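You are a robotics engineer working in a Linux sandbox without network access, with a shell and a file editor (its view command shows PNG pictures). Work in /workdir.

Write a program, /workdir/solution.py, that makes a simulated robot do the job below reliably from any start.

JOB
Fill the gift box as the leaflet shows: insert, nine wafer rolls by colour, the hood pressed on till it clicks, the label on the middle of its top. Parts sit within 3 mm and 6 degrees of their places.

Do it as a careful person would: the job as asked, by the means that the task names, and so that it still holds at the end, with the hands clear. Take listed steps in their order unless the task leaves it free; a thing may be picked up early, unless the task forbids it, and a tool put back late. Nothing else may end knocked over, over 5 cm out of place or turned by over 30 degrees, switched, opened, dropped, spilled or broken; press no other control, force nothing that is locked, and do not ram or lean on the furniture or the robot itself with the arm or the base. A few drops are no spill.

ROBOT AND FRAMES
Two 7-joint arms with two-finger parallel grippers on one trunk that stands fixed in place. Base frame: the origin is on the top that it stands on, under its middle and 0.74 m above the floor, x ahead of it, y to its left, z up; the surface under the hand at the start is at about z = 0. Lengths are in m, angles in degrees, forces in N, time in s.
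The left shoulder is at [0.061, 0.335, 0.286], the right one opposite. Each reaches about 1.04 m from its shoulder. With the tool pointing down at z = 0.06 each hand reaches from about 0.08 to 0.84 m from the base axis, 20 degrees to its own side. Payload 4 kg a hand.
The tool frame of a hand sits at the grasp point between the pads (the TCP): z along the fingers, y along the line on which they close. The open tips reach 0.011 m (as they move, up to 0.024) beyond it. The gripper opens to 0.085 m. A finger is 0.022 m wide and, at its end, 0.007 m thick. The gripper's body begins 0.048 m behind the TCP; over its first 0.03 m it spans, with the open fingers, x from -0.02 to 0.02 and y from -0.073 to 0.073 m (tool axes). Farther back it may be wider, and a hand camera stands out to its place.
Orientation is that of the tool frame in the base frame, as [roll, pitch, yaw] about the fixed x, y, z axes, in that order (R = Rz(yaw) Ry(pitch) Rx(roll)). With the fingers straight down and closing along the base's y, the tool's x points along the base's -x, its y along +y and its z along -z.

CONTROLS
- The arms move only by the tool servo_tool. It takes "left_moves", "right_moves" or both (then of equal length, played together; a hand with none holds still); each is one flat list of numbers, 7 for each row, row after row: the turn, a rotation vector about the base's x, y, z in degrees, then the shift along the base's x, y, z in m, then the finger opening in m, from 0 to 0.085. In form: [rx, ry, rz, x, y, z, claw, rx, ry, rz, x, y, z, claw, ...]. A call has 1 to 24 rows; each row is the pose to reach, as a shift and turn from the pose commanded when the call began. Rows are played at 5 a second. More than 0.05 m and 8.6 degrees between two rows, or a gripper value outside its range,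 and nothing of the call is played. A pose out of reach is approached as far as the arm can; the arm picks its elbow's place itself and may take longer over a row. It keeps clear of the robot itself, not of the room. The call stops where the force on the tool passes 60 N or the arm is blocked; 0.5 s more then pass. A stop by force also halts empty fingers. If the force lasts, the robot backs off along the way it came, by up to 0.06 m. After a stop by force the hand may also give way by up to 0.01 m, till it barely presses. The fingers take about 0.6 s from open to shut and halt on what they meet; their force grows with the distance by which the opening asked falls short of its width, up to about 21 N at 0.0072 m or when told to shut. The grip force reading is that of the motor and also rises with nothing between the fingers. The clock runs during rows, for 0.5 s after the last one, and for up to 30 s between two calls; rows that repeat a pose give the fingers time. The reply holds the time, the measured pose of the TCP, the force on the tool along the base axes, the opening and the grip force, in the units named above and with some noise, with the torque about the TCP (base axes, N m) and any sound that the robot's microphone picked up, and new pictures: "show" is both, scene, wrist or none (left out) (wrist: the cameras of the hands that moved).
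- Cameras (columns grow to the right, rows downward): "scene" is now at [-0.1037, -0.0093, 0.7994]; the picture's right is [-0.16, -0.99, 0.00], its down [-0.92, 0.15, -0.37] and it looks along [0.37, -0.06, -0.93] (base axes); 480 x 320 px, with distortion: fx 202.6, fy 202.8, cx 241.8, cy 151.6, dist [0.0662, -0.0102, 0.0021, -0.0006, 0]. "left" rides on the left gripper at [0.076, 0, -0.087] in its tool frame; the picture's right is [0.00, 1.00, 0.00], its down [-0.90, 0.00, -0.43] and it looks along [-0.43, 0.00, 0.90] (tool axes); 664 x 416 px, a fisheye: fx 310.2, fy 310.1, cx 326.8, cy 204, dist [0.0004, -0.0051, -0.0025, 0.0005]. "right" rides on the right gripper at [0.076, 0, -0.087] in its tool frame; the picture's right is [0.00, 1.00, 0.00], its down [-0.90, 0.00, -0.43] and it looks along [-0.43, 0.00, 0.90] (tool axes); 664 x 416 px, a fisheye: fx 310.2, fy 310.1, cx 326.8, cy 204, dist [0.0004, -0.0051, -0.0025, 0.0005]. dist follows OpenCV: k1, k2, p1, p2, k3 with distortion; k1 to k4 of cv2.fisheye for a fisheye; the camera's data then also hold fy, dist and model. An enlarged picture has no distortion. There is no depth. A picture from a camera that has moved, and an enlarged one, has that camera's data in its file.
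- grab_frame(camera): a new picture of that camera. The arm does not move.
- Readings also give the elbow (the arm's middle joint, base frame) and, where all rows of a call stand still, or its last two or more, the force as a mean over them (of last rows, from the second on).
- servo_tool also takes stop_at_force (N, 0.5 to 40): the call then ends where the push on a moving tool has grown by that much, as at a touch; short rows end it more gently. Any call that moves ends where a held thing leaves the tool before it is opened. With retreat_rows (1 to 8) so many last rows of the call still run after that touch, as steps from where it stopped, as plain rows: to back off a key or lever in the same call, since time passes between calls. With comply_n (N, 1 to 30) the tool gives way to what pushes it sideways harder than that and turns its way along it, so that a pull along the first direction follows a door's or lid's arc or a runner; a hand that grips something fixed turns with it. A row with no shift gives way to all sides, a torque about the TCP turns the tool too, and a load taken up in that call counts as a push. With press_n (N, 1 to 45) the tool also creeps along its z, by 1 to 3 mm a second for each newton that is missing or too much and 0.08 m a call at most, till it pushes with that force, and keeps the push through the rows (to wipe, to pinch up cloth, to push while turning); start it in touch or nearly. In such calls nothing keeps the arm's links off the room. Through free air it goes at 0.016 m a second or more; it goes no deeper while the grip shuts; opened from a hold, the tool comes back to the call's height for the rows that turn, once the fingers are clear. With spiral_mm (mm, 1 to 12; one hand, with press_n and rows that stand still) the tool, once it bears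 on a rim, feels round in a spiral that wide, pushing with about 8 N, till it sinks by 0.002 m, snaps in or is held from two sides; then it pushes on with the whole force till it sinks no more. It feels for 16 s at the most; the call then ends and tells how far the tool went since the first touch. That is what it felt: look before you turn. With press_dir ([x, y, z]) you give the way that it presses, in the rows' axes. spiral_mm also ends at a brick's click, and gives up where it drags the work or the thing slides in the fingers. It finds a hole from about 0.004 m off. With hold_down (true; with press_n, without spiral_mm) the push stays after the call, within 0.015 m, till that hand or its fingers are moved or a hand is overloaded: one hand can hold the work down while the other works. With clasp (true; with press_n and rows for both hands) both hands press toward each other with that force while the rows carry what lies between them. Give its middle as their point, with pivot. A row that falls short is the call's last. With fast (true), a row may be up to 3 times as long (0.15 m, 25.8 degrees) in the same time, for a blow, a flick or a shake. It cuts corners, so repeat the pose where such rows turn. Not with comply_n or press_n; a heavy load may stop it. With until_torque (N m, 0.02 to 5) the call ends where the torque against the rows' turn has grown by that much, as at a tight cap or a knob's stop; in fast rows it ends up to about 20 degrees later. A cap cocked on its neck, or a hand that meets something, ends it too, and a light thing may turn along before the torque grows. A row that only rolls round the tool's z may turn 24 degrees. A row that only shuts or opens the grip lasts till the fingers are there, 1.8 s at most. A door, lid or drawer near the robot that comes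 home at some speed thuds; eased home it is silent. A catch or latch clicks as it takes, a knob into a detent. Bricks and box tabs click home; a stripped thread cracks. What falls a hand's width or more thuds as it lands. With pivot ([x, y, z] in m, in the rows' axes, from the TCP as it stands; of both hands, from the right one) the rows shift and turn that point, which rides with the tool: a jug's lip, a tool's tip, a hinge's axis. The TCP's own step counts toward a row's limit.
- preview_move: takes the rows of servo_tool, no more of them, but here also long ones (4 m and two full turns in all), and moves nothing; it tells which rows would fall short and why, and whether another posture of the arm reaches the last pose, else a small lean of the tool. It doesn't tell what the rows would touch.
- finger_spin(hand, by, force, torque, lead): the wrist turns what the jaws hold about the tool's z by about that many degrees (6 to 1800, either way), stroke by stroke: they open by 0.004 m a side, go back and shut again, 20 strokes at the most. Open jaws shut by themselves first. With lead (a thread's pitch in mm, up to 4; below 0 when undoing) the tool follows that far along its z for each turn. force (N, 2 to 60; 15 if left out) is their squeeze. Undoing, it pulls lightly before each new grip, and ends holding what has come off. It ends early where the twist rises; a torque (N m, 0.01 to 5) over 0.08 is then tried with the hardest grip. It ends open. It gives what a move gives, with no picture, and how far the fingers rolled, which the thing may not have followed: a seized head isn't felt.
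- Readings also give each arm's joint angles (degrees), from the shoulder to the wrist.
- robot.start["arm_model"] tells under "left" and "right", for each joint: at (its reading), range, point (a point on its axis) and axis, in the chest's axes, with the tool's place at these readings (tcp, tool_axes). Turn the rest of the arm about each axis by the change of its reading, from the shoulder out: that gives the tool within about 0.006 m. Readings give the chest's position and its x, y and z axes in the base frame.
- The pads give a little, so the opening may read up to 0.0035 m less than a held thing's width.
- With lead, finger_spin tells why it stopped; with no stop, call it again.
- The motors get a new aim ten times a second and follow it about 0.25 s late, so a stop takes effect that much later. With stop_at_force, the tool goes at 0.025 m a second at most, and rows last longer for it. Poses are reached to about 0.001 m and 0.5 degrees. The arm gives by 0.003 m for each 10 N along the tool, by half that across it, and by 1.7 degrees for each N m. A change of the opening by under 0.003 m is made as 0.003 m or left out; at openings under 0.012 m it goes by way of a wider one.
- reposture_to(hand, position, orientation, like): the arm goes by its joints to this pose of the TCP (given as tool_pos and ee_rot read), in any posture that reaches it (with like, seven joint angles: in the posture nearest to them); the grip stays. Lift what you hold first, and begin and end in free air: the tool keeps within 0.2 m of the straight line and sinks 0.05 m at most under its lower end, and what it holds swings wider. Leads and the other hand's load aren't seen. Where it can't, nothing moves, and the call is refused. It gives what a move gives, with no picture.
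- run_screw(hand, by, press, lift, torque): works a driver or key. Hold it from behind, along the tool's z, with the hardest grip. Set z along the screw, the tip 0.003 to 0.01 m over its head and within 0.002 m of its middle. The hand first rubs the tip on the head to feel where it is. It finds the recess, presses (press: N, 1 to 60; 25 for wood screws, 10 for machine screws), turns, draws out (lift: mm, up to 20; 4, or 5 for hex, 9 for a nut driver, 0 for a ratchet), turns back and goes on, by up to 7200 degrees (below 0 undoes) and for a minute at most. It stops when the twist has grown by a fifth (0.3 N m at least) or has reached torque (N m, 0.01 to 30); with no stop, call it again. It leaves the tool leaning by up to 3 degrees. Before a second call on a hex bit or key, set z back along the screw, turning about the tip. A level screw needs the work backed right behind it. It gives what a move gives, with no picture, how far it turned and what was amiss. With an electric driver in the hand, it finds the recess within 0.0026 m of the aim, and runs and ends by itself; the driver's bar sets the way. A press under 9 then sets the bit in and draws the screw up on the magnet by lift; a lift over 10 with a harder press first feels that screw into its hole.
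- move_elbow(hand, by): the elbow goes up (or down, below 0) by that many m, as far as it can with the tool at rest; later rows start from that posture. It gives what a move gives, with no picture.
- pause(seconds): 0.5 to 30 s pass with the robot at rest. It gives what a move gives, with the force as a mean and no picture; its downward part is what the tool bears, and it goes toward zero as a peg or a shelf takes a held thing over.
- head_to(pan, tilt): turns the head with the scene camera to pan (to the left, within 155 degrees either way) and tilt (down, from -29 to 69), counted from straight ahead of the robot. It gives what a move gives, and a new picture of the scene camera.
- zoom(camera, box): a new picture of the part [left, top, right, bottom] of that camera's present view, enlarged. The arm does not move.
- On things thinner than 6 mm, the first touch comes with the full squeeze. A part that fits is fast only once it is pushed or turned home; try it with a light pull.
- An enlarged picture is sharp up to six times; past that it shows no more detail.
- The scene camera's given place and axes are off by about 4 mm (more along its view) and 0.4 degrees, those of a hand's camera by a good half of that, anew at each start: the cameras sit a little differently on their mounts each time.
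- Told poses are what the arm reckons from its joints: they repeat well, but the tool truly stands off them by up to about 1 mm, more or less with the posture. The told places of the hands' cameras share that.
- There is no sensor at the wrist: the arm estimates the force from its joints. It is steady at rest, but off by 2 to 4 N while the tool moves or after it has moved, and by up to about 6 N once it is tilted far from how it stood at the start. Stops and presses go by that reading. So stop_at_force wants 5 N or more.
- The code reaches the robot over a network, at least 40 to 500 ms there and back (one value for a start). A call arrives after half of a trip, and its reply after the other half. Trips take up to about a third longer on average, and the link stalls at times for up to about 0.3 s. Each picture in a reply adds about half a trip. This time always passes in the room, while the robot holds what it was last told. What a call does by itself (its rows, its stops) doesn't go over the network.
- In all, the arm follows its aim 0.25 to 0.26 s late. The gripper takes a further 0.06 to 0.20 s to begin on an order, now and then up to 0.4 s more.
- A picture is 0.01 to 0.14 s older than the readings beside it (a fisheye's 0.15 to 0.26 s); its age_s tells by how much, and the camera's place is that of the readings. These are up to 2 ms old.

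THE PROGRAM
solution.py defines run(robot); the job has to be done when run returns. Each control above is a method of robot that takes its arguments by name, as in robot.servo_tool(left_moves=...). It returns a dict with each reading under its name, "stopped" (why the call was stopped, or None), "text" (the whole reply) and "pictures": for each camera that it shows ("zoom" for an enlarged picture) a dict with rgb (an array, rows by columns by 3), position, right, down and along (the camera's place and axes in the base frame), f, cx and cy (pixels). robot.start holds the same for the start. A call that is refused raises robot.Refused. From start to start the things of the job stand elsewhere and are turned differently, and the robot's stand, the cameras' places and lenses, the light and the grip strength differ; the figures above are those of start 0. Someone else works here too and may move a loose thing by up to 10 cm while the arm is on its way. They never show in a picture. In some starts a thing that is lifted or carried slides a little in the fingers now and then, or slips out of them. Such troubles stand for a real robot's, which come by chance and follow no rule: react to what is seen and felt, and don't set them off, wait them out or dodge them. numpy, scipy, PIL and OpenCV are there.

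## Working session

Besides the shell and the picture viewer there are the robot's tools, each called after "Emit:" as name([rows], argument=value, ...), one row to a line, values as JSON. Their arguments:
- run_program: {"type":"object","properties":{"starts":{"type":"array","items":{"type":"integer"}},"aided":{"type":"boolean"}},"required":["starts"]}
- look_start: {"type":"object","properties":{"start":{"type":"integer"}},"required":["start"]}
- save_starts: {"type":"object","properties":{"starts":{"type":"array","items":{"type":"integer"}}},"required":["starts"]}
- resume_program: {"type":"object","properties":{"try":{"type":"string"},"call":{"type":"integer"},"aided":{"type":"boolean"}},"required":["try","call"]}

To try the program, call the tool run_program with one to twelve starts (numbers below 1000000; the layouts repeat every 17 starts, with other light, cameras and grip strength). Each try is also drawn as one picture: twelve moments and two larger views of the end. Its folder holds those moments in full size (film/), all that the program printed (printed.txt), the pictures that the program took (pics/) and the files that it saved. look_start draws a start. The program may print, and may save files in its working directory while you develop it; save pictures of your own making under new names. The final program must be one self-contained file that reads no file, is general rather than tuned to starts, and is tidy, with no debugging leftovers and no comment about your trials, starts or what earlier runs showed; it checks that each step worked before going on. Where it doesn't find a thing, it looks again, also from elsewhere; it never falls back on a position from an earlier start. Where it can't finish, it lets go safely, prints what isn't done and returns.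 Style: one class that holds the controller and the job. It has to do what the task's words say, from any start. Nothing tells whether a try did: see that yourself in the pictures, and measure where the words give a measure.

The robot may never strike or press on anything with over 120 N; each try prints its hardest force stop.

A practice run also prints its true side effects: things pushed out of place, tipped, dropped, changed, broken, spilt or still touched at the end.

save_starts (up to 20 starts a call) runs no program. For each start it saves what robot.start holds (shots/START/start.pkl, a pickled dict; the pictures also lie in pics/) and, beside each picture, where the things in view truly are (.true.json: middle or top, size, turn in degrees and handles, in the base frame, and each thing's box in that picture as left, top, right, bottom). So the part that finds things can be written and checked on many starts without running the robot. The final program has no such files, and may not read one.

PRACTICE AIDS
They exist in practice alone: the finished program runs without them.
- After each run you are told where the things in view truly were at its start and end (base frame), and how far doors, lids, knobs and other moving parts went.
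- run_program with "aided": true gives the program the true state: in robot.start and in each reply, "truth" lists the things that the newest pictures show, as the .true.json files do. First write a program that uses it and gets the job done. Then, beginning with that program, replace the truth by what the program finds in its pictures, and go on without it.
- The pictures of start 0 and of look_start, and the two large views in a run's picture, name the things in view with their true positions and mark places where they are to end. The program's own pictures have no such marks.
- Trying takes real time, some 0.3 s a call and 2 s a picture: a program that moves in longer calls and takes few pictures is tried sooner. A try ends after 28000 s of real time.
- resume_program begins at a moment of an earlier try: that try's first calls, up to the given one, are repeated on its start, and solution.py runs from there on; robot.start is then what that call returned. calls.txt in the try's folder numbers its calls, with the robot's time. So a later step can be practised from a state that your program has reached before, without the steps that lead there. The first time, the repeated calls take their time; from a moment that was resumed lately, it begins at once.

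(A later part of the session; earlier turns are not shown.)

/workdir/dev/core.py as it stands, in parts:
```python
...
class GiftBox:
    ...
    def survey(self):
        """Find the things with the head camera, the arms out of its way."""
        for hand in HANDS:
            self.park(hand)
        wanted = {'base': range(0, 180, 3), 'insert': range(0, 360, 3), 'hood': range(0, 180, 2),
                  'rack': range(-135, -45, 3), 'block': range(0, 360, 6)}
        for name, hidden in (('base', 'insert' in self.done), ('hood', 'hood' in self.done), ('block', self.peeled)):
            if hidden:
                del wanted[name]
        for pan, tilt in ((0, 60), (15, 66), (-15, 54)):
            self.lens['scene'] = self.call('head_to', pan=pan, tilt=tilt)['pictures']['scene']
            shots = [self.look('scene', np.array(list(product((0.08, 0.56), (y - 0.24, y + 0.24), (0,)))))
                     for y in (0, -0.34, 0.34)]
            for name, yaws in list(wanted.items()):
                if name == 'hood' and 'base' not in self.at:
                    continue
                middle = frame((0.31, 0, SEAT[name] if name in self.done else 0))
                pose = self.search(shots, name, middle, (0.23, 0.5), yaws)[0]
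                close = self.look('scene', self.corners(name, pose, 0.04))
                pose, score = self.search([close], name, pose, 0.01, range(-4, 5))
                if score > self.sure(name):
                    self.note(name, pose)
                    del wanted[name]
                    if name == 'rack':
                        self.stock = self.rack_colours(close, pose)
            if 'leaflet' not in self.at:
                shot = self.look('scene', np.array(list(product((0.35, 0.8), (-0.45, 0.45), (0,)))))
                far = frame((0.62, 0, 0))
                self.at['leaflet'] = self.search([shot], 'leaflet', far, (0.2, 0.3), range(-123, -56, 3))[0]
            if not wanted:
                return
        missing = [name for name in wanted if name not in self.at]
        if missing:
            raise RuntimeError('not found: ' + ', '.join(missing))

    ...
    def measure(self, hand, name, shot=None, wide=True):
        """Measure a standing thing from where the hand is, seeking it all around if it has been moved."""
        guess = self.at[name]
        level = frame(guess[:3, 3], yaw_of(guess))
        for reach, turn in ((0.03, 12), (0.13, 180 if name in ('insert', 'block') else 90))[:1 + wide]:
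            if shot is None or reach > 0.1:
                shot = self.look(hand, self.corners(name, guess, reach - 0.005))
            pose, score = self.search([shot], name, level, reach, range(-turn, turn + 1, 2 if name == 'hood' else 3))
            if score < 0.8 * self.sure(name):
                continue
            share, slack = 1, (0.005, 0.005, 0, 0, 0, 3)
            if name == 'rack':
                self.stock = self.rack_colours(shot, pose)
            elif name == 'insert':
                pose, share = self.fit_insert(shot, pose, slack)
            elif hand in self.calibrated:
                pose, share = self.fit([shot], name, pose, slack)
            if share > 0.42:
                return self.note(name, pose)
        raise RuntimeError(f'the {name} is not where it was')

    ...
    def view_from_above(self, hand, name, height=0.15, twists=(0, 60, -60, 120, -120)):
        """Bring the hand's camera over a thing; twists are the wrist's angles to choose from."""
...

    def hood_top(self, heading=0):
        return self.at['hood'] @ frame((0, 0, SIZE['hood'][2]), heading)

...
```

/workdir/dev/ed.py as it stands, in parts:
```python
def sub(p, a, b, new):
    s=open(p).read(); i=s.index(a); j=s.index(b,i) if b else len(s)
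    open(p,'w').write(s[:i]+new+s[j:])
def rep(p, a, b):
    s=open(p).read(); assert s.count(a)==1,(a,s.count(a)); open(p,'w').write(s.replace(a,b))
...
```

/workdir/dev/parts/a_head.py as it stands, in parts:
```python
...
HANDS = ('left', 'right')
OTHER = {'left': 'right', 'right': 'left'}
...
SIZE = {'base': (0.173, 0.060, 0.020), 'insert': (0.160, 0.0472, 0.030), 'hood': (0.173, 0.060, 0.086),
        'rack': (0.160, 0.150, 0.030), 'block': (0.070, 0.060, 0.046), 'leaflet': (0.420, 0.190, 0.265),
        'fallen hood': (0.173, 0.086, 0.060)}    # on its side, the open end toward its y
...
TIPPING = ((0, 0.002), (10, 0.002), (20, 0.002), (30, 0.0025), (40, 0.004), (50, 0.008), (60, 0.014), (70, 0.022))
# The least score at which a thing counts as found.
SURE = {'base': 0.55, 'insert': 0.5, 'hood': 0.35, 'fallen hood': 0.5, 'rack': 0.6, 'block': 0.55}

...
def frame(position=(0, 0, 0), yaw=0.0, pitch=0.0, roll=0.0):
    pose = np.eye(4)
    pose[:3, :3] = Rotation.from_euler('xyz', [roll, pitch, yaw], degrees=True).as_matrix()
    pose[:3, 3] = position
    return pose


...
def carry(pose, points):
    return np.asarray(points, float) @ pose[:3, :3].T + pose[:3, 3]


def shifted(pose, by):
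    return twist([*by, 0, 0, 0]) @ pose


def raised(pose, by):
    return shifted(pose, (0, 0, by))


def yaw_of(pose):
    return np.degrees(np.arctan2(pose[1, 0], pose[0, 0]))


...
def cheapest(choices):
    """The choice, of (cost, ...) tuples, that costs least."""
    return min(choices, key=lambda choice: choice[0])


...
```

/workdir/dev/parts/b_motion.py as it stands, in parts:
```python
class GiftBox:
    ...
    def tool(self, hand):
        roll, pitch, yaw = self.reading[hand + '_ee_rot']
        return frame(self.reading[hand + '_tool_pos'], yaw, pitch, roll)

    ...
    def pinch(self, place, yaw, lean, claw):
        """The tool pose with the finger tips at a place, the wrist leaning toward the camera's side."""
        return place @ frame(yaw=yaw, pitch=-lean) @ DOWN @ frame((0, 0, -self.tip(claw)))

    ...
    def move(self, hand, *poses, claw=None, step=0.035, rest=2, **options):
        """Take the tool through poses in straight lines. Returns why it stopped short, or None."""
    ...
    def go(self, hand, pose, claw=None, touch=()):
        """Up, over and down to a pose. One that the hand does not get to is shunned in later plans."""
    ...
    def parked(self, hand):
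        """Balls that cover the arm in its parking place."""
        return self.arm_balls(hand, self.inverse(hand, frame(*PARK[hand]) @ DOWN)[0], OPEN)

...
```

```bash
cd /workdir && cat dev/parts/d_job.py | sed -n 440,860p
```

```text
        return best[1]

    def see_roll_top(self, hand, colour, place, reach):
        """The pose of the top of a standing roll near a place."""
        shot = self.look(hand, place + np.array(list(product((-0.03, 0.03), (-0.03, 0.03), (0,)))))
        top, score = self.search([shot], colour, frame(place), reach, [0])
        ahead = self.tool(hand)[:3, 0] * (1, 1, 0)
        guesses = [shifted(top, by * ahead) for by in (0, -0.002, 0.002, -0.0035)]
        top, share = self.best_fit(shot, 'roll top', guesses, (0.003, 0.003, 0, 0, 0, 0), 0.0015)
        if score + share < 0.8 or self.colour_under(shot, top[:3, 3]) != colour:
            raise RuntimeError(f'the {colour} roll does not stand where it should')
        return top

    def roll_slide(self, hand):
        """How far the held roll has slid up in the fingers, as it does when it can't follow the hand."""
        top, slides = frame(self.held_pose(hand)[:3, 3]), np.arange(-20, 12.1, 0.5) * 0.001
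        shot = self.look(hand, carry(top, self.balls(self.held[hand].name)[:4, :3]))
        return slides[self.scan(shot, 'roll top', np.array([raised(top, slide) for slide in slides])).argmax()]

    def fetch_roll(self, hand, colour, slot, yaw, hold):
        """Draw a roll out of the rack, with the lightest grip that holds it."""
        top = frame(carry(self.at['rack'], (*SLOTS[slot], ROLL_TOP)), yaw)
        self.park(OTHER[hand])
        self.go(hand, raised(top @ hold, 0.04), 0.03)
        for claw in ROLL_GRIPS:
            top = self.see_roll_top(hand, colour, top[:3, 3], 0.014) @ frame(yaw=yaw)
            self.glide(hand, raised(top @ hold, 0.025), top @ hold, step=0.01)
            self.grip(hand, claw)
            self.take(hand, colour, top)
            self.move(hand, raised(top @ hold, 0.016), step=0.008)
            if self.roll_slide(hand) > -0.008:
                self.stock[slot] = None
                return self.glide(hand, raised(top @ hold, 0.035), step=0.01, rest=0)
            self.release(hand, 0.03)
            self.glide(hand, raised(top @ hold, 0.04), step=0.01)
        alike = [turn for turn in range(0, 360, 15) if abs(turn % 180 - 90) > 30]
        self.shunned += [(hand, top @ frame(yaw=turn) @ hold) for turn in alike]
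        raise RuntimeError(f'the {colour} roll does not come out of the rack')

    def place_roll(self, colour):
        """Bring one roll from the rack into a hole for its colour, and see that it stands there."""
        if not any(self.held.values()):
            hand, slot, yaw, hold, index, turn = self.plan_roll(colour)
            self.errand = hand, index, turn
            self.fetch_roll(hand, colour, slot, yaw, hold)
        hand, index, turn = self.errand
        self.sink_roll(hand, index, turn)
        self.release(hand, 0.021)
        for _ in range(2):
            self.glide(hand, raised(self.tool(hand), 0.045), step=0.015)
            with suppress(RuntimeError):
                self.see_roll_top(hand, colour, raised(self.hole(index), ROLL_SHOWS)[:3, 3], 0.005)
                return self.filled.add(index)
        raise RuntimeError(f'the {colour} roll does not stand in its hole')

    def see_roll(self, hand, index):
        """Measure the held roll and the box in one picture. Returns whether the box has stayed."""
        colour, pose = self.held[hand].name, self.held_pose(hand)
        shot = self.look(hand, np.r_[carry(self.hole(index), list(product((-0.05, 0.05), (-0.03, 0.03), (0,)))),
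                                     carry(pose, list(product((-0.012, 0.012), (0,), (0.005,))))])
        if not self.fit_held(hand, shot):
            raise RuntimeError('the roll is not in the hand as it should be')
        self.hide(shot, moved(self.held_pose(hand), self.balls(colour)))
        return self.measure_box(hand, shot)

    def sink_roll(self, hand, index, turn):
        """Bring the held roll into its hole.

        A picture tells well on which line of sight the roll's foot lies but not how far along it, so the
        foot passes the hole's mouth along that line.
        """
        def foot_at(height, slant=False):
            upright = self.tool_for(hand, self.hole(index) @ frame((0, 0, ROLL_LENGTH), turn))
            sight = self.hole(index)[:3, 3] - (upright @ self.mount[hand] @ self.trim[hand])[:3, 3]
            return shifted(upright, height * sight / sight[2]) if slant else raised(upright, height)

        for _ in range(4):
            self.go(hand, self.aloft(hand, foot_at(0), self.claw[hand]))
            if not self.see_roll(hand, index):
                continue
            self.glide(hand, foot_at(0.075), foot_at(0.015), step=0.02)
            if not self.see_roll(hand, index):
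                continue
            self.glide(hand, foot_at(0.005, True), step=0.006)
            stopped = self.move(hand, foot_at(-0.002, True), foot_at(-0.008), step=0.0015, stop_at_force=6)
            if not stopped and abs(self.roll_slide(hand)) < 0.004:
                self.move(hand, foot_at(ROLL_SHOWS - ROLL_LENGTH + 0.004), step=0.003, stop_at_force=6)
                return
        raise RuntimeError('the roll does not go into its hole')

    def place_rolls(self, colour):
        if not any(self.held.values()):
            self.view_from_above('right', 'rack', 0.19)
            self.measure('right', 'rack')
        while set(FILLING[colour]) - self.filled:
            self.place_roll(colour)

    # ------------------------------------------------------------------ label

    def label_hold(self, flip):
        """The tool's pose that pinches the label's edge, in the label's frame, whose x runs along the fingers."""
        return self.pinch(frame((-0.011, 0, 0), pitch=-90), flip, 0, 0)

    def label_bent(self, block):
        """The pose of the label on this block, with its overhang bent up to the angle at which it is laid."""
        fold = frame((-LABEL_FOLD, 0, 0.0005), pitch=LABEL_TILT)
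        return block @ frame(LABEL_ON_BLOCK, 90) @ fold @ frame((LABEL_FOLD, 0, 0))

    def drawn_back(self, pose, by):
        """The tool's pose moved level, against the way that the fingers point."""
        way = pose[:3, 2] * (1, 1, 0)
        return shifted(pose, -by * way / norm(way))

    def label_goal(self, heading, tilt):
        """The held label's pose, with x along the fingers, from which it is laid.

        Its far edge rests a little beyond its place, since pinning that edge bends the label and draws it back.
        """
        return self.hood_top(heading) @ frame((-0.0039, 0, 0.0112), pitch=tilt) @ frame((LABEL_FOLD, 0, 0))

    def over_label(self, pose):
        """The tool's pose above a label that it has let go at this pose, clear of an edge that stays up."""
        return raised(self.drawn_back(pose, 0.006), 0.02)

    def laying_cost(self, hand, pose):
        """The cost of holding the label at this pose of the tool, and of drawing the fingers out from there."""
        rival = self.parked(OTHER[hand])
        return max(self.effort(hand, self.drawn_back(pose, by), 0.006, ('hood', 'filling'), rival, 0.05)
                   for by in (0, 0.04))

    def plan_laying(self, hand, inside):
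        """Choose the heading and tilt at which the hand lays the label, and the other hand's pose that pins it."""
        presser, touch, options, best = OTHER[hand], ('hood', 'filling'), [], (400, None)
        for heading, tilt in product(range(0, 360, 15), (LABEL_TILT, LABEL_TILT + 10)):
            pose = self.label_goal(heading, tilt) @ inv(inside)
            askew = abs(heading % 180 - 90)
            cost = self.laying_cost(hand, pose) + 2 * (tilt - LABEL_TILT) + 0.2 * askew + 12 * (askew > 0)
            options.append((cost, heading, tilt, pose))
        for cost, heading, tilt, pose in sorted(options, key=lambda option: option[0]):
            if cost < best[0]:
                balls = self.arm_balls(hand, self.posture(hand, pose, 0.006, touch, self.parked(presser))[1], 0.006)
                rival = np.r_[balls, moved(self.over_label(pose) @ inv(pose), balls[len(self.load[hand]):])]
                for turn in (0, 15, -15, 30, -30, 45, -45, 60, -60, 90, -90, 180):
                    total = cost + 0.2 * abs(turn)
                    if total < best[0]:
                        pin = self.pinch(frame((0.02, 0, 0)), 180 + turn, 0, 0)
                        total += self.effort(presser, self.hood_top(heading) @ pin, 0, touch, rival)
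                        best = cheapest((best, (total, (heading, tilt, pin))))
        return best

    def slide_way(self, start, end):
        """Poses that slide a held block just above the table from start to end, and turn it at the end."""
        return [raised(pose, 0.004) for pose in (start, frame(end[:3, 3], yaw_of(start)), end)]

    def slide_cost(self, hand, hold, spot):
        """The cost of the tightest place on the block's way to a spot."""
        way = self.slide_way(self.at['block'], spot)
        things = [box for name, box in self.obstacles().items() if name not in ('table', 'block')]
        poses = [blend(a, b, share) for a, b in zip(way, way[1:]) for share in (0.2, 0.4, 0.6, 0.8, 1)]
        room = [min(clearance(moved(pose, self.balls('block')), *box) for box in things) for pose in way[:1] + poses]
        if min(room) < min(0.003, room[0] - 0.0002):
            return np.inf
        rival = self.parked(OTHER[hand])
        costs, joints = zip(*[self.posture(hand, pose @ hold, SIZE['block'][0], ('block',), rival) for pose in poses])
        return max(costs) if max(costs) < 400 and abs(np.diff(joints, axis=0)).max() < 60 else np.inf

    def peeling_cost(self, hand, flip, spot, rival):
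        """The cost of pinching the label beside the other arm, and how far to draw it back before lifting it."""
        bent = self.label_bent(spot)
        grasp, label = bent @ self.label_hold(flip), moved(bent, self.balls('label'))
        for back in (0.07, 0.095, 0.12):
            shift = self.drawn_back(grasp, back) @ inv(grasp)
            swept = np.concatenate([moved(raised(shift, up), label) for up in np.arange(0.02, 0.13, 0.02)])
            if between(swept, rival) > 0.01:
                way = [raised(self.drawn_back(grasp, by), up) for by, up in product((0, back), (0, 0.02))]
                way += [self.aloft(hand, way[2], 0.016), grasp @ frame(yaw=18), grasp @ frame(yaw=-18)]
                return max(self.posture(hand, pose, 0.016, ('block',), rival)[0] for pose in way), back
        return np.inf, None

    def plan_peeling(self):
        """Choose the hand that holds the block, its hold, the spot where it offers the label, and the pinch."""
        home, width, best = self.at['block'], SIZE['block'][0], (400, None)
        spots = sorted(((300 * np.hypot(x, y) + 0.15 * abs(turn), frame(home[:3, 3] + (x, y, 0), yaw_of(home) + turn))
                        for x, y, turn in product((0, -0.03, -0.06), np.arange(-5, 6) * 0.03, range(-120, 121, 20))),
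                       key=lambda spot: spot[0])
        for holder in HANDS:
            hand, holds = OTHER[holder], []
            for yaw, lean, back in product((-90, 90), (0, 10, -10, 20, -20), (-0.014, -0.004, 0.006)):
                hold = self.pinch(frame((0, back, 0.02)), yaw, lean, width)
                effort = self.effort(holder, home @ hold, OPEN, ('block',), self.parked(hand))
                holds.append((abs(lean) + 600 * (back + 0.014) + effort, hold))
            holds.sort(key=lambda hold: hold[0])
            for flip in (90, -90):
                laying = self.plan_laying(hand, inv(self.label_hold(flip)))[0]
                for moving, spot in spots:
                    cost, grasp = laying + moving, self.label_bent(spot) @ self.label_hold(flip)
                    if cost + holds[0][0] > best[0] or cost + holds[0][0] + self.effort(
                            hand, grasp, 0.016, ('block',), self.parked(holder), 0.08) > best[0]:
                        continue
                    for holding, hold in holds[:12]:
                        effort, joints = self.posture(holder, spot @ hold, width, ('block',), self.parked(hand))
                        if cost + holding + effort < best[0]:
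                            peeling, back = self.peeling_cost(hand, flip, spot, self.arm_balls(holder, joints, width))
                            if cost + holding + effort + peeling < best[0]:
                                total = cost + holding + peeling + self.slide_cost(holder, hold, spot)
                                best = cheapest((best, (total, (holder, hold, spot, flip, back))))
        if best[1] is None:
            raise RuntimeError('the hands find no way to peel the label off')
        return best[1]

    def slide_block(self, hand, way):
        """Slide the held block along a way, and set it on the table."""
        self.glide(hand, *[self.tool_for(hand, pose) for pose in way + [raised(way[-1], -0.004)]], step=0.012)

    def return_block(self, hand):
        """Slide the held block back to where it first stood, and leave it."""
        home, now = self.homes['block'], self.held_pose(hand)
        self.park(OTHER[hand])
        self.slide_block(hand, self.slide_way(home, frame(now[:3, 3] * (1, 1, 0), yaw_of(now)))[::-1])
        self.at['block'] = home
        self.release(hand, OPEN)
        self.rise(hand)

    def peel(self, hand, grasp):
        """Rock the pinched label till it comes off its liner, which a straight pull does not achieve.

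        While it sticks, each tilt pries the fingers apart. It is kept lifted, so that it can't stick again.
        """
        for angle, side in product((6, 8, 11, 14, 17, 20, 24, 30), (1, -1, 1, -1)):
            rocked = raised(grasp, 0.0022 + 0.00015 * angle) @ frame(yaw=side * angle)
            if self.move(hand, rocked, rest=3):
                break
            self.aim[hand] = rocked[:3, 3]
            if self.reading[hand + '_finger_gap'] < 0.0009:
                return self.glide(hand, raised(rocked, 0.004), raised(grasp, 0.016), step=0.004)
        raise RuntimeError('the label does not come off')

    def fetch_label(self):
        """Peel the label off while the other hand holds its block. Returns the hand that has the label."""
        holder = min(HANDS, key=lambda hand: apart(self.tool(hand), self.at['block'])[0])
        self.view_from_above(holder, 'block')
        self.measure(holder, 'block')
        for _ in range(5):
            holder, hold, spot, flip, back = self.plan_peeling()
            if self.pick(holder, 'block', hold, SIZE['block'][0], 0.008):
                break
        else:
            raise RuntimeError('the block does not stay in its place')
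        hand, pinch = OTHER[holder], self.label_hold(flip)
        self.slide_block(holder, self.slide_way(self.held_pose(holder), spot))
        self.go(hand, self.aloft(hand, self.drawn_back(self.label_bent(spot) @ pinch, back), 0.016), 0.016)
        label = self.find_label(hand, spot @ frame(LABEL_ON_BLOCK), 0.012)[0]
        grasp = self.label_bent(label @ inv(frame(LABEL_ON_BLOCK))) @ pinch
        self.glide(hand, self.drawn_back(grasp, back), self.drawn_back(grasp, 0.03), step=0.015)
        try:
            if self.move(hand, grasp, step=0.005, stop_at_force=10):
                raise RuntimeError('the fingers met something on the way to the label')
            self.grip(hand, 0)
            self.peel(hand, grasp)
        except RuntimeError:
            self.move(hand, self.tool(hand), claw=0.012, rest=4)
            self.move(hand, self.drawn_back(grasp, back), step=0.005)
            raise
        self.take(hand, 'label', raised(self.tool(hand) @ inv(pinch), -LABEL_DROOP))
        self.held[hand].home, self.peeled = self.label_bent(self.homes['block']), True
        self.glide(hand, raised(self.drawn_back(grasp, back), 0.02), step=0.01, rest=0)
        self.return_block(holder)
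        return hand

    def find_label(self, hand, guess, reach, around=np.zeros((0, 3))):
        """Measure the label in the plane of a pose near it. The picture also takes in these points."""
        other = OTHER[hand]
        shot = self.look(hand, np.r_[around, carry(guess, self.balls('label')[:, :3] * 2)])
        self.hide(shot, moved(self.tool(other), self.hand_balls(self.claw[other]) + (0, 0, 0, 0.003)))
        pose, score = self.search([shot], 'label', guess, reach, [0])
        pose, share = self.best_fit(shot, 'label', [pose, guess], (0.002, 0.002, 0, 0, 0, 0), 0.0025)
        if max(score, 0.1) + share < 0.75:
            raise RuntimeError('the label is not where it should be')
        return pose, shot

    def see_label(self, presser, guess, reach):
        """Measure the label near a pose, and the box, in one picture. Also tells whether the box has stayed."""
        pose, shot = self.find_label(presser, guess, reach, self.corners('base', self.at['base'], 0.01))
        self.hide_solid(shot, carry(pose, self.balls('label')[:, :3] * 1.25))
        return pose, self.measure_box(presser, shot)

    def label_offset(self, presser, hold):
        """How far the laid label is off the middle of the hood; seen from higher up if glare hides it."""
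        for height, reach in ((0.065, 0.012), (0.13, 0.03)):
            self.glide(presser, raised(self.hood_top() @ hold, height), step=0.02)
            with suppress(RuntimeError):
                return apart(self.see_label(presser, self.hood_top(), reach)[0], self.hood_top())[0]
        raise RuntimeError('the label is not on the hood')

    def aim_label(self, hand):
        """Hold the label just over the hood. Returns its heading, and the other hand's pose that pins it.

        The two arms' readings differ a little, so the label is steered by what the pinning hand sees.
        """
        presser = OTHER[hand]
        for _ in range(4):
            self.park(presser)
            plan = self.plan_laying(hand, self.held[hand].inside)[1]
            if plan is None:
                raise RuntimeError('the hands cannot meet over the hood')
            heading, tilt, pin = plan
            self.go(hand, self.aloft(hand, self.tool_for(hand, self.label_goal(heading, tilt)), 0))
            self.go(presser, raised(self.hood_top(heading) @ pin, 0.12), 0)
            for reach, height in ((0.015, 0.004 + 0.0005 * (tilt - LABEL_TILT)), (0.005, 0)):
                label, stayed = self.see_label(presser, self.held_pose(hand), reach)
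                self.take(hand, 'label', label)
                goal = self.tool_for(hand, self.label_goal(heading, tilt))
                if not stayed or self.laying_cost(hand, goal) > 400:
                    break
                self.glide(hand, raised(goal, height), step=0.008)
                self.glide(presser, raised(self.hood_top(heading) @ pin, 0.06), step=0.02)
            else:
                return heading, pin
        raise RuntimeError('the box does not stay in its place')

    def smooth_label(self, hand):
        """Draw the fingers out from under the pinned label, and press its loose part down with them."""
        laid = self.tool(hand)
        clear = self.drawn_back(laid, 0.04)
        self.move(hand, raised(laid, 0.003), claw=0.007, rest=3)
        self.move(hand, raised(self.drawn_back(laid, 0.014), 0.003), step=0.002, rest=0)
        self.move(hand, raised(clear, 0.007), self.over_label(clear), self.over_label(laid), step=0.005)
        self.move(hand, raised(laid, 0.008), raised(laid, -0.002), step=0.002, stop_at_force=5)
        self.move(hand, raised(laid, 0.008), raised(clear, 0.008), step=0.005, rest=0)

    def place_label(self):
        """Lay the label on the hood: its glue holds it to the lower finger, so the other hand pins it down."""
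        hand = next((hand for hand in HANDS if self.held[hand]), None) or self.fetch_label()
        presser = OTHER[hand]
        heading, pin = self.aim_label(hand)
        self.glide(presser, raised(self.hood_top(heading) @ pin, 0.008), step=0.01)
        self.move(presser, rest=9, press_n=10, hold_down=True, press_dir=[0, 0, -1])
        self.smooth_label(hand)
        self.move(presser, raised(self.tool(presser), 0.035), step=0.005)
        self.grip(hand, 0)
        if self.label_offset(presser, frame(yaw=heading) @ pin) > 0.012:
            raise RuntimeError('the label has stayed on the finger')
        self.release(hand, 0.007)

    def press_label(self):
        """Press the label down all over."""
        hand, hold = self.hover()
        for spot in ((0, 0, 0), *arc((0, 0, 0), 0.014, 0, 270, 4)[0]):
            self.glide(hand, raised(self.hood_top() @ frame(spot) @ hold, 0.003), step=0.01)
            self.move(hand, rest=8, press_n=10, press_dir=[0, 0, -1])
            self.move(hand, raised(self.tool(hand), 0.015), step=0.005, rest=1)

    def check_label(self):
        off = self.label_offset(*self.hover())
        if off > 0.003:
            raise RuntimeError(f'the label lies {off * 1000:.1f} mm off the middle of the hood')

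    # ------------------------------------------------------------------ the job

    def unfold(self):
        """Lift both hands and bring the elbows up."""
        for hand in HANDS:
            pose = self.tool(hand)
            out = pose[:2, 3] - self.arm[hand].shoulder[:2]
            pose[:3, 3] = *(pose[:2, 3] - out * max(0, 1 - 0.4 / norm(out))), 0.38
            self.move(hand, raised(self.tool(hand), max(0, 0.33 - self.tool(hand)[2, 3])), pose, rest=0)
            if abs(self.joints(hand)[2]) > 20:
                self.call('move_elbow', hand=hand, by=0.25)

    def let_go(self, keep=()):
        """Put down what the hands still hold, but for the things to keep, and lift them clear."""
        names = {hand: self.held[hand].name if self.holds(hand) else None for hand in HANDS}
        for hand in sorted(HANDS, key=lambda hand: names[hand] == 'block'):
            if names[hand] == 'block':
                self.return_block(hand)
            elif names[hand] not in (None, *keep):
                self.put_down(hand)
            elif not names[hand] and (self.held[hand] or self.claw[hand] < 0.02):
                self.release(hand, min(self.claw[hand] + 0.012, OPEN))
            self.rise(hand)

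    def attempt(self, step, *arguments):
        """Do a step, beginning anew with a look around each time it goes wrong. Returns whether it is done."""
        for tries in range(5):
            try:
                if tries or not self.at:
                    self.let_go(keep=('label', *FILLING))
                    self.survey()
                step(*arguments)
                return True
            except (RuntimeError, self.robot.Refused) as trouble:
                print(f'Trouble: {trouble}.')
        return False

    def run(self):
        """Do the steps in the leaflet's order, clear the hands, and tell what isn't done."""
        steps = {'left camera': (self.calibrate, 'left'), 'right camera': (self.calibrate, 'right'),
                 'insert': (self.place_insert,),
                 **{colour + ' rolls': (self.place_rolls, colour) for colour in FILLING},
                 'hood': (self.place_hood,), 'pressing the hood': (self.press_hood,),
                 'label': (self.place_label,), 'pressing the label': (self.press_label,),
                 'label on the middle': (self.check_label,)}
        self.unfold()
        for name, step in steps.items():
            if not self.attempt(*step):
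                break
            self.done.append(name)
        with suppress(RuntimeError, self.robot.Refused):
            self.let_go()
        for hand in HANDS:
            with suppress(RuntimeError, self.robot.Refused):
                self.park(hand)
        undone = [name for name in steps if name not in self.done]
        print('Not done: ' + ', '.join(undone) if undone else 'The gift box is filled, shut and labelled.')


def run(robot):
    GiftBox(robot).run()
```

```bash
cd /workdir && cat dev/parts/c_vision.py
```

```text
    # ------------------------------------------------------------------ pictures

    def camera_pose(self, picture):
        pose = np.eye(4)
        axes = np.stack([picture['right'], picture['down'], picture['along']], 1)
        pose[:3, :3] = Rotation.from_matrix(axes).as_matrix()
        pose[:3, 3] = picture['position']
        return pose

    def look(self, camera, points):
        """An enlarged picture that takes in these points, as far as the camera sees them."""
        lens = self.lens[camera]
        eye = self.camera_pose(lens) if camera == 'scene' else self.tool(camera) @ self.mount[camera]
        local = carry(inv(eye), points)
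        off = np.hypot(local[:, 0], local[:, 1]) + 1e-9
        angle = np.arctan2(off, local[:, 2])
        spread = angle if lens.get('model') == 'fisheye' else np.tan(angle) * (1 + lens['dist'][0] * np.tan(angle) ** 2)
        size = np.array(lens['rgb'].shape[1::-1])
        places = np.clip(local[:, :2] * (lens['f'] * spread / off)[:, None] + (lens['cx'], lens['cy']), 0, size)
        span = np.minimum(max(np.ptp(places, axis=0).max() + 8, size[0] / 6), size)
        corner = np.clip((places.min(0) + places.max(0) - span) / 2, 0, size - span)
        reply = self.call('zoom', camera=camera, box=[int(v) for v in (*corner, *(corner + span))])
        shot = self.develop(camera, reply['pictures']['zoom'], points)
        if camera != 'scene':
            self.hide(shot, moved(self.tool(camera), self.hand_balls(self.reading[camera + '_finger_gap'])[:FINGERS]))
        return shot

    def develop(self, camera, picture, points):
        """Turn a picture into tones that are zero on the bare table, whatever the light."""
        shot = SimpleNamespace(camera=camera, told=self.camera_pose(picture), f=picture['f'],
                               centre=np.array([picture['cx'], picture['cy']]))
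        if camera in HANDS:
            shot.told[:3, 3] = (self.tool(camera) @ self.mount[camera])[:3, 3]
        logs = np.log(picture['rgb'].astype(np.float32) + 4)
        shot.hidden = np.zeros(logs.shape[:2], np.float32)
        shot.glare = cv2.dilate((picture['rgb'].min(2) > 205).astype(np.float32), np.ones((5, 5)))
        shot.tone = np.dstack([logs[..., 0] - logs[..., 1], logs[..., 1] - logs[..., 2], logs.mean(2)])
        if camera not in self.table_tone:
            ground = np.linspace(points.min(0), points.max(0), 40)
            tones = self.sample(shot, np.array([(x, y, 0) for x in ground[:, 0] for y in ground[:, 1]]))
            tones = tones[np.isfinite(tones[:, 0])]
            off = norm((tones - np.median(tones, 0)) * (1, 1, 0.2), axis=1)
            self.table_tone[camera] = np.median(tones[off <= np.median(off)], 0)
        shot.tone -= self.table_tone[camera]
        # In bright light, warm things lose their red first; it is restored from their yellow.
        lost = np.maximum(0.5 * shot.tone[..., 1] - shot.tone[..., 0], 0)
        shot.tone[..., 0] += lost * ramp(picture['rgb'][..., 0].astype(np.float32), 235, 250)
        return shot

    def eye(self, shot):
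        """Where the camera truly was for this picture."""
        return shot.told @ self.trim[shot.camera]

    def project(self, shot, points, eye=None):
        eye = self.eye(shot) if eye is None else eye
        local = (points - eye[:3, 3]) @ eye[:3, :3]
        return local[..., :2] / np.maximum(local[..., 2:], 1e-3) * shot.f + shot.centre

    def pixels(self, image, places):
        """The image at these places; not-a-number outside it."""
        grid = places.astype(np.float32).reshape(len(places), -1, 2)
        values = cv2.remap(image, grid, None, cv2.INTER_LINEAR, borderValue=[np.nan] * 4)
        return values.reshape(places.shape[:-1] + image.shape[2:])

    def sample(self, shot, points):
        return self.pixels(shot.tone, self.project(shot, points))

    def hide(self, shot, balls):
        """Mark what these balls (x, y, z, radius) cover, so that no edge is sought there."""
        eye = self.eye(shot)
        balls = balls[(balls[:, :3] - eye[:3, 3]) @ eye[:3, 2] > 0.02]
        radii = balls[:, 3] * shot.f / ((balls[:, :3] - eye[:3, 3]) @ eye[:3, 2])
        for place, radius in zip(self.project(shot, balls[:, :3]), radii):
            cv2.circle(shot.hidden, (int(place[0]), int(place[1])), int(radius), 1.0, -1)

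    def hide_solid(self, shot, corners):
        """Mark what the solid between these corners covers."""
        places = np.clip(self.project(shot, corners), -20000, 20000).astype(np.int32)
        cv2.fillConvexPoly(shot.hidden, cv2.convexHull(places), 1.0)

    # ------------------------------------------------------------------ finding things

    def likeness(self, colour, tone):
        """How much a tone looks like this colour, from 0 to 1."""
        red, yellow, light = np.moveaxis(tone, -1, 0)
        if colour == 'pink':
            return ramp(red, 0.35, 0.5) * ramp(red - 1.6 * yellow, 0.1, 0.3)
        if colour == 'green':
            return ramp(-red, 0.06, 0.15) * ramp(yellow, 0.25, 0.45)
        if colour == 'chocolate':
            return ramp(red, 0.2, 0.32) * ramp(-light, 0.35, 0.6) * ramp(red - 0.6 * yellow, 0, 0.1) \
                * ramp(2.6 * yellow - red, -0.1, 0.1)
        if colour == 'orange':
            return ramp(red, 0.2, 0.3) * ramp(yellow, 0.3, 0.45) * ramp(light, -0.75, -0.5)
        return ramp(yellow, 0.12, 0.3) * ramp(red, 0.0, 0.08) * ramp(light, -1.2, -0.8)

    def stencils(self, name, x, y):
        """A thing seen from above, as layers: height, evidence, where it is high, where it is low."""
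        radius = np.hypot(x, y)
        length, width, height = SIZE.get(name, (0, 0, 0))
        rim = np.maximum(abs(x) - length / 2, abs(y) - width / 2)

        def colour(kind):
            return lambda tone: self.likeness(kind, tone)

        def brightness(tone):
            return ramp(tone @ BLUE, -0.45, 0.3)

        def thin_gold(tone):
            warmth = np.minimum(tone[..., 1] + np.minimum(tone[..., 0], 0), 0.4)
            return ramp(cv2.morphologyEx(warmth, cv2.MORPH_TOPHAT, np.ones((5, 5))), 0.03, 0.13)

        def frost(tone):
            return ramp(tone @ WARM, 0.02, 0.07) * ramp(tone @ WARM, 0.45, 0.3)

        def paper(tone):
            return ramp(np.maximum(tone[..., 2], np.minimum(tone[..., 1], 0.2)), -0.1, 0.25)

        if name == 'base':
            return [(0.014, colour('gold'), rim < 0, abs(rim - 0.008) < 0.008)]
        if name == 'insert':
            holes = np.array([np.hypot(x - a, y - b) for a, b in HOLES])
            if len(self.filled) == len(HOLES):
                pink, green = (holes[list(FILLING[kind])].min(0) < 0.006 for kind in ('pink', 'green'))
                return [(height + up, lambda tone: ramp(tone[..., 0] - tone[..., 1], -0.12, 0.12), pink, green)
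                        for up in (0.03, 0.04, 0.05)]
            face = (rim < -0.001) & (holes.min(0) > 0.010)
            layers = [(height, brightness, face, low) for low in (holes.min(0) < 0.007, abs(rim - 0.005) < 0.003)]
            for kind, indices in FILLING.items():
                if self.filled & set(indices):
                    tops = holes[list(self.filled & set(indices))].min(0) < 0.007
                    layers.append((height + ROLL_SHOWS - 0.01, colour(kind), tops, abs(rim - 0.015) < 0.01))
            return layers
        if name == 'hood':
            return [(0.0015, thin_gold, abs(rim + 0.001) < 0.0012, abs(abs(rim + 0.001) - 0.007) < 0.002)]
        if name == 'fallen hood':
            band = np.maximum(abs(x) - length / 2, abs(y - 0.0406) - 0.0024)
            return [(up, colour('gold'), band < 0, abs(band - 0.005) < 0.003) for up in (height, 0)] \
                + [(height, frost, rim < -0.01, (abs(x) < 0.07) & (abs(y - 0.095) < 0.025))]
        if name == 'rack':
            return [(0.02, lambda tone: ramp(abs(tone[..., 0]) + tone[..., 1], 0.15, 0.35),
                     abs(rim + 0.015) < 0.01, abs(rim - 0.015) < 0.01)]
        if name == 'label':
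            return [(0, colour('orange'), abs(radius - 0.017) < 0.006, abs(radius - 0.03) < 0.004)]
        if name == 'block':
            disc = np.hypot(x, y - LABEL_ON_BLOCK[1])
            return [(height, colour('orange'), abs(disc - 0.017) < 0.006, abs(disc - 0.03) < 0.004),
                    (height, lambda tone: ramp(tone[..., 2], 0.03, 0.2) * ramp(tone[..., 1], 0.5, 0.35),
                     (rim < -0.006) & (disc > 0.026), (abs(rim - 0.004) < 0.006) | (disc < 0.022))]
        if name == 'leaflet':
            return [(0, paper, (rim < 0) & (y < -0.04), (rim > 0.003) & (rim < 0.025) & (y < -0.07))]
        face = abs(radius - 0.0058) < 0.0012
        return [(0, colour(name), face, abs(radius - 0.011) < 0.002),
                (0, lambda tone: ramp(tone[..., 2], -2.6, -0.6), face, radius < 0.0033)]

    def search(self, shots, name, around, reach, yaws):
        """Slide a thing's stencils over the plane of the pose around: the best pose, and its score up to 1."""
        half = max(SIZE[name][:2]) * 0.6 + 0.03 if name in SIZE else 0.036
        cell = {'leaflet': 0.005, 'rack': 0.003}.get(name, 0.0015 if name in SIZE else 0.0005)
        edge, count = int(half / cell), (np.ones(2) * reach / cell).astype(int)
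        steps = [np.arange(-edge - n, edge + n + 1) * cell for n in count]
        plane = np.dstack([*np.meshgrid(*steps, indexing='ij'), np.zeros((len(steps[0]), len(steps[1])))])
        u, v = np.meshgrid(*[np.arange(-edge, edge + 1) * cell] * 2, indexing='ij')
        views, best, barred = {}, (-1.0, None), False
        if name == 'hood':                       # the base's rim looks like the hood's band
            spots = carry(inv(self.at['base']) @ around, plane[edge:-edge, edge:-edge])
            barred = (abs(spots[..., :2]) < np.array(SIZE['base'][:2]) / 2 + 0.025).all(2)
        for yaw in yaws:
            c, s = np.cos(np.radians(yaw)), np.sin(np.radians(yaw))
            layers, total = self.stencils(name, c * u + s * v, c * v - s * u), -1.0 * barred
            for index, (height, evidence, high, low) in enumerate(layers):
                if index not in views:
                    layer = carry(around, plane + (0, 0, height))
                    tones = np.array([self.top_view(shot, layer, cell) for shot in shots])
                    tone = np.nansum(tones, 0) / np.maximum(np.isfinite(tones).sum(0), 1)
                    views[index] = evidence(tone.astype(np.float32)).astype(np.float32)
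                stencil = (high / high.sum() - low / low.sum()).astype(np.float32)
                total = total + cv2.matchTemplate(views[index], stencil, cv2.TM_CCORR) / len(layers)
            place = np.unravel_index(total.argmax(), total.shape)
            if total[place] > best[0]:
                best = (float(total[place]), around @ frame(np.r_[(place - count) * cell, 0], yaw))
        return best[1], best[0]

    def top_view(self, shot, plane, cell):
        distance = norm(plane.mean((0, 1)) - shot.told[:3, 3])
        blurred = cv2.GaussianBlur(shot.tone, None, 0.35 * cell * shot.f / distance)
        blurred[shot.hidden > 0.5] = np.nan
        return self.pixels(blurred, self.project(shot, plane))

    # ------------------------------------------------------------------ measuring things

    def outline(self, name, eye):
        """A thing's sharp edges as seen from eye: points, tangents, and the tone that falls to their right."""
        facing = np.degrees(np.arctan2(eye[1], eye[0]))
        if name == 'base':
            profile = [(0.0006, 0.0003), (0.0001, 0.0093), (0.0005, 0.0099), (0.0025, 0.0196), (0.003, 0.02)]
            return [(*edge, WARM) for edge in sides(*SIZE[name][:2], profile, eye)]
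        if name == 'insert':
            length, width, height = SIZE[name]
            holes = [arc((*hole, height), HOLE_RADIUS, 345, 0) for hole in HOLES]
            return [(*edge, BLUE) for edge in holes + sides(length, width, [(0, height)], eye)]
        if name == 'filling':
            edges = []
            for colour, index in ((colour, index) for colour in FILLING for index in FILLING[colour]):
                top = np.r_[HOLES[index], SIZE['insert'][2] + ROLL_SHOWS]
                away = np.degrees(np.arctan2(*(top - eye)[1::-1]))
                edges += [(*arc(top, ROLL_BORE, 330, 0, 12), LIGHT),
                          (*arc(top, ROLL_RADIUS, away - 90, away + 90, 10), HUE[colour])]
            return edges
        if name == 'hood':
            return [(*edge, WARM) for inset, sense in ((0, 1), (0.0015, -1))
                    for edge in sides(*SIZE[name][:2], [(inset, 0), (inset, 0.0048)], eye, sense)]
        if name == 'label':
            return [(*arc((0, 0, 0), LABEL_RADIUS, 0, 354, 60), WARM)]
        if name == 'block':
            liner = [line((0.03, -0.015, 0.046), (0.03, 0.023, 0.046), 14),
                     line((0.027, 0.026, 0.046), (-0.027, 0.026, 0.046), 14),
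                     line((-0.03, 0.023, 0.046), (-0.03, -0.015, 0.046), 14)]
            return [(*arc(LABEL_ON_BLOCK, LABEL_RADIUS, 0, 354, 60), WARM)] + [(*edge, LIGHT) for edge in liner]
        far_rim = arc((0, 0, 0), ROLL_RADIUS, facing + 110, facing + 250, 14 if name == 'roll top' else 24)
        bore = (*arc((0, 0, 0), ROLL_BORE, 345, 0), LIGHT)
        if name == 'roll top':
            return [(*far_rim, None), bore]
        left, right = arc((0, 0, 0), ROLL_RADIUS, facing - 85, facing + 85, 2)[0]
        high, low = (0, 0, 0.025), (0, 0, ROLL_LENGTH - 0.002)
        foot = arc((0, 0, -ROLL_LENGTH), ROLL_RADIUS, facing - 65, facing + 65)
        return [bore] + [(*edge, HUE[name]) for edge in
                         (far_rim, line(left - high, left - low, 12), foot, line(right - low, right - high, 12))]

    def contrast(self, change, look):
        """How far a change of tone goes in the way looked for; with no such way, in any."""
        return norm(change * (1.5, 1, 0.5), axis=-1) if look is None else change @ look

    def scan(self, shot, name, poses):
        """For each of many poses, how well a thing's outline runs along the picture's edges, from 0 to 1."""
        eye, turns, scores = self.eye(shot), poses[:, :3, :3].transpose(0, 2, 1), []
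        tone = cv2.GaussianBlur(shot.tone, None, 1.5)
        tone[shot.hidden > 0.5] = np.nan
        for points, tangents, look in self.outline(name, carry(inv(poses[len(poses) // 2]), eye[:3, 3])):
            spots = points @ turns + poses[:, None, :3, 3]
            places = self.project(shot, spots)
            along = self.project(shot, spots + 1e-4 * tangents @ turns) - places
            width = 0.0007 * shot.f / norm(spots - eye[:3, 3], axis=2, keepdims=True)
            normal = along[..., ::-1] * (-1, 1) * width / norm(along, axis=2, keepdims=True)
            fall = self.contrast(self.pixels(tone, places - normal) - self.pixels(tone, places + normal), look)
            scores.append(np.nan_to_num(np.clip(fall / 0.2, -0.5, 1)))
        return np.concatenate(scores, 1).mean(1)

    def scan_level(self, shot, name, pose, reach, turn):
        """Scan level shifts and turns of a pose, coarsely and then finely. Returns the best pose and its score."""
        for steps, yaws in ((np.arange(-reach, reach + 1e-6, 0.001), np.arange(-turn, turn + 0.1)),
                            (np.linspace(-0.001, 0.001, 9), np.linspace(-0.6, 0.6, 5))):
            poses = np.tile([pose @ frame(yaw=yaw) for yaw in yaws], (len(steps) ** 2, 1, 1))
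            poses[:, :2, 3] += np.repeat(list(product(steps, steps)), len(yaws), 0)
            scores = self.scan(shot, name, poses)
            pose = poses[scores.argmax()]
        return pose, scores.max()

    def edge_points(self, shot, eye, points, tangents, look, reach):
        """Seek an edge across each of these points: where it lies, its normal, and whether it is clear."""
        places = self.project(shot, points, eye)
        along = self.project(shot, points + 1e-4 * tangents, eye) - places
        along /= norm(along, axis=1, keepdims=True) + 1e-12
        normal = along[:, ::-1] * (-1, 1)
        scale = shot.f / np.median((points - eye[:3, 3]) @ eye[:3, 2])
        blur = max(1.0, 0.12 * reach * scale)
        span = np.ceil(reach * scale + 1)
        steps = np.arange(-span - 2 * blur, span + 2 * blur, 0.5)
        across = places[:, None] + steps[:, None] * normal[:, None]
        tones = np.mean([self.pixels(shot.tone, across + k * along[:, None]) for k in (-3, -1.5, 0, 1.5, 3)], 0)
        seen = np.isfinite(tones).all((1, 2)) & (self.pixels(shot.hidden, places) < 0.5)
        slope = 5 * blur * gaussian_filter1d(np.nan_to_num(tones), 2 * blur, axis=1, order=1, mode='nearest')
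        response = self.contrast(-slope, look)
        peak = (response[:, 1:-1] >= response[:, :-2]) & (response[:, 1:-1] >= response[:, 2:])
        favour = np.where(abs(steps) <= span, 1 - 0.5 * (steps / span) ** 2, 0)[1:-1]
        index = (response[:, 1:-1] * peak * favour).argmax(1) + 1
        before, strength, after = (response[np.arange(len(points)), index + k] for k in (-1, 0, 1))
        offset = steps[index] + 0.25 * (before - after) / np.minimum(before - 2 * strength + after, -1e-9)
        clear = seen & (strength > 0.05) & (abs(offset) <= span)
        return places + offset[:, None] * normal, normal, scale, seen, clear

    def fit(self, shots, name, pose, slack, reach=0.004, calibrate=False):
        """Move a thing's pose until its outline lies on the pictures' edges.

        slack tells how far it may plausibly be off along and about its own axes (m, degrees). With
        calibrate, the camera's place on its mount is fitted too; so is the width of a gripped roll.
        Returns the pose and the share of the outline in view that found its edge.
        """
        slack = np.r_[slack[:3], np.radians(slack[3:]), np.repeat((0.003, 0.002), 3) * calibrate, 0.1 * (name in HUE)]
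        free = np.flatnonzero(slack)

        def unpack(values):
            full = np.zeros(13)
            full[free] = values * slack[free]
            squashed = pose @ twist(full[:6]) * (1, 1 + full[12], 1, 1)
            return squashed, [self.eye(shot) @ twist(full[6:12]) for shot in shots]

        def misses(values):
            thing, eyes = unpack(values)
            return np.concatenate([
                ((found - self.project(shot, carry(thing, points), eye)) * normal).sum(1) / scale
                for shot, eye, (points, found, normal, scale) in zip(shots, eyes, marks)])

        def cost(values):
            miss = misses(values)
            robust = np.sign(miss) * tolerance * np.sqrt(np.log1p((miss / tolerance) ** 2))
            return np.r_[robust / (2 * tolerance), values]

        values = np.zeros(len(free))
        for span in (reach, 0.6 * reach, max(0.3 * reach, 0.0009), 0.0007):
            (thing, eyes), marks, in_view, tolerance = unpack(values), [], 0, span / 5
            for shot, eye in zip(shots, eyes):
                pieces = []
                for points, tangents, look in self.outline(name, carry(inv(thing), eye[:3, 3])):
                    found, normal, scale, seen, clear = self.edge_points(
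                        shot, eye, carry(thing, points), tangents @ thing[:3, :3].T, look, span)
                    pieces.append((points[clear], found[clear], normal[clear], np.full(clear.sum(), scale)))
                    if name == 'hood':
                        seen &= clear | ~(self.pixels(shot.glare, found) > 0.5)
                    in_view += seen.sum()
                marks.append([np.concatenate(column) for column in zip(*pieces)])
            if sum(len(mark[0]) for mark in marks) < 15:
                return pose, 0.0
            values = least_squares(cost, values, method='lm', diff_step=1e-4, xtol=1e-5).x
        thing, eyes = unpack(values)
        thing[:3, 1] /= norm(thing[:3, 1])
        share = float((abs(misses(values)) < 0.0004).sum() / in_view)
        if calibrate and share > 0.6:
            self.trim[shots[0].camera] = inv(shots[0].told) @ eyes[0]
        return thing, share

    def best_fit(self, shot, name, guesses, slack, reach):
        """Fit from these guesses, the likeliest first, till one fits well. Returns the best pose and its share."""
        best = (guesses[0], 0.0)
        for rank, guess in enumerate(guesses):
            doubt = 0.03 * np.sqrt(rank)
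            if best[1] < 0.85 - doubt:
                pose, share = self.fit([shot], name, guess, slack, reach)
                best = max(best, (pose, share - doubt), key=lambda choice: choice[1])
        return best

    def colour_under(self, shot, top):
        """The colour of the roll that stands with its top at this place, or None if there is none."""
        tones = self.sample(shot, top + np.array(list(product((-0.003, 0.003), (-0.003, 0.003),
                                                              np.linspace(-0.035, -0.012, 6)))))
        votes = {colour: np.nanmean(np.r_[self.likeness(colour, tones), 0]) for colour in FILLING}
        colour = max(votes, key=votes.get)
        return colour if votes[colour] > 0.3 else None

    def rack_colours(self, shot, rack):
        return [self.colour_under(shot, carry(rack, (*slot, ROLL_TOP))) for slot in SLOTS]
```

```bash
cd /workdir && cat > /tmp/ed_fall.py <<'EOF'
exec(open('dev/ed.py').read())
rep(H, "'fallen hood': 0.5, 'rack'", "'fallen hood': 0.55, 'rack'")
sub(J, "        wanted = {'base': range(0, 180, 3)", "        for pan, tilt in ((0, 60)", '''        self.at.pop('fallen hood', None)
        wanted = {'base': range(0, 180, 3), 'insert': range(0, 360, 3), 'fallen hood': range(0, 360, 3),
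                  'hood': range(0, 180, 2), 'rack': range(-135, -45, 3), 'block': range(0, 360, 6)}
        for name, needless in (('base', 'insert' in self.done), ('hood', 'hood' in self.done), ('block', self.peeled),
                               ('fallen hood', 'hood' in self.done or 'hood' not in self.homes)):
            if needless:
                del wanted[name]
''')
rep(J, "if name == 'hood' and 'base' not in self.at:", "if name == 'hood' and ('base' not in self.at or 'fallen hood' in self.at):")
rep(J, '''            if not wanted:
                return
        missing = [name for name in wanted if name not in self.at]
''', '''            unseen = set(wanted) - {'hood' if 'fallen hood' in self.at else 'fallen hood'}
            if not unseen:
                return
        missing = sorted(unseen - set(self.at))
''')
rep(J, "180 if name in ('insert', 'block') else 90", "90 if name in ('base', 'hood', 'rack') else 180")
rep(J, "            elif hand in self.calibrated:\n", "            elif hand in self.calibrated and name != 'fallen hood':\n")
rep(J, "    def hood_top(self, heading=0):", '''    def stand_hood_up(self):
        """Stand a fallen hood up: the finger tips press on it near its open end and draw it over its rim."""
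        def way(yaw):
            rim = self.at['fallen hood'] @ frame((0, width / 2, 0))
            spots = [carry(rim @ frame(roll=-angle), (0, -0.014, height - depth)) for angle, depth in TIPPING]
            return [self.pinch(frame(spot, yaw_of(rim)) @ frame((0, 0.011, 0)), yaw, 0, 0) for spot in spots]

        def cost(hand, yaw):
            return max(self.effort(hand, pose, 0, ('fallen hood',), self.parked(OTHER[hand])) for pose in way(yaw))

        _, width, height = SIZE['fallen hood']
        self.at.pop('hood', None)
        hand = min(HANDS, key=lambda hand: min(cost(hand, 90), cost(hand, -90)))
        self.view_from_above(hand, 'fallen hood', 0.19)
        self.measure(hand, 'fallen hood')
        effort, yaw = cheapest((cost(hand, yaw), yaw) for yaw in (90, -90))
        if effort > 400:
            raise RuntimeError('there is no room to stand the fallen hood up')
        self.go(hand, raised(way(yaw)[0], 0.02), 0)
        self.move(hand, *way(yaw), step=0.003, stop_at_force=25)
        self.move(hand, shifted(self.tool(hand), 0.025 * self.at['fallen hood'][:3, 1]), step=0.005, stop_at_force=7)
        self.survey()
        if 'fallen hood' in self.at:
            raise RuntimeError('the hood still lies on its side')

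    def hood_top(self, heading=0):''')
rep(J, '''                    self.survey()
                step(*arguments)''', '''                    self.survey()
                if 'fallen hood' in self.at:
                    self.stand_hood_up()
                step(*arguments)''')
EOF
python /tmp/ed_fall.py && cat dev/ed.py && ls runs/054_start2003/*.pkl | grep '/s' | tail -4; cat runs/053_start2003/printed.txt | head; sed -n 280,290p runs/053_start2003/calls.txt | cut -c1-150
```

```text
def sub(p, a, b, new):
    s=open(p).read(); i=s.index(a); j=s.index(b,i) if b else len(s)
    open(p,'w').write(s[:i]+new+s[j:])
def rep(p, a, b):
    s=open(p).read(); assert s.count(a)==1,(a,s.count(a)); open(p,'w').write(s.replace(a,b))
V='dev/parts/c_vision.py'; J='dev/parts/d_job.py'; M='dev/parts/b_motion.py'; H='dev/parts/a_head.py'; K='dev/hook.py'
runs/054_start2003/s269_place_hood.pkl
runs/054_start2003/s290_press_hood.pkl
runs/054_start2003/s299_place_label.pkl
runs/054_start2003/s365_press_label.pkl
Trouble: the left arm was stopped: stopped (left hand): the held thing left the tool; the commanded pose is now the measured one.
Trouble: the hood is not where it was.
Trouble: the hood is not where it was.
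Trouble: the hood is not where it was.
Trouble: the hood is not where it was.
Not done: hood, pressing the hood, label, pressing the label, label on the middle
280 507.9 s servo_tool
281 509.6 s servo_tool
282 514.7 s reposture_to
283 516.5 s servo_tool
284 519.9 s reposture_to
285 521.1 s servo_tool
286 522.3 s head_to
287 522.5 s zoom
288 522.8 s zoom
289 523.0 s zoom
290 524.7 s zoom
```

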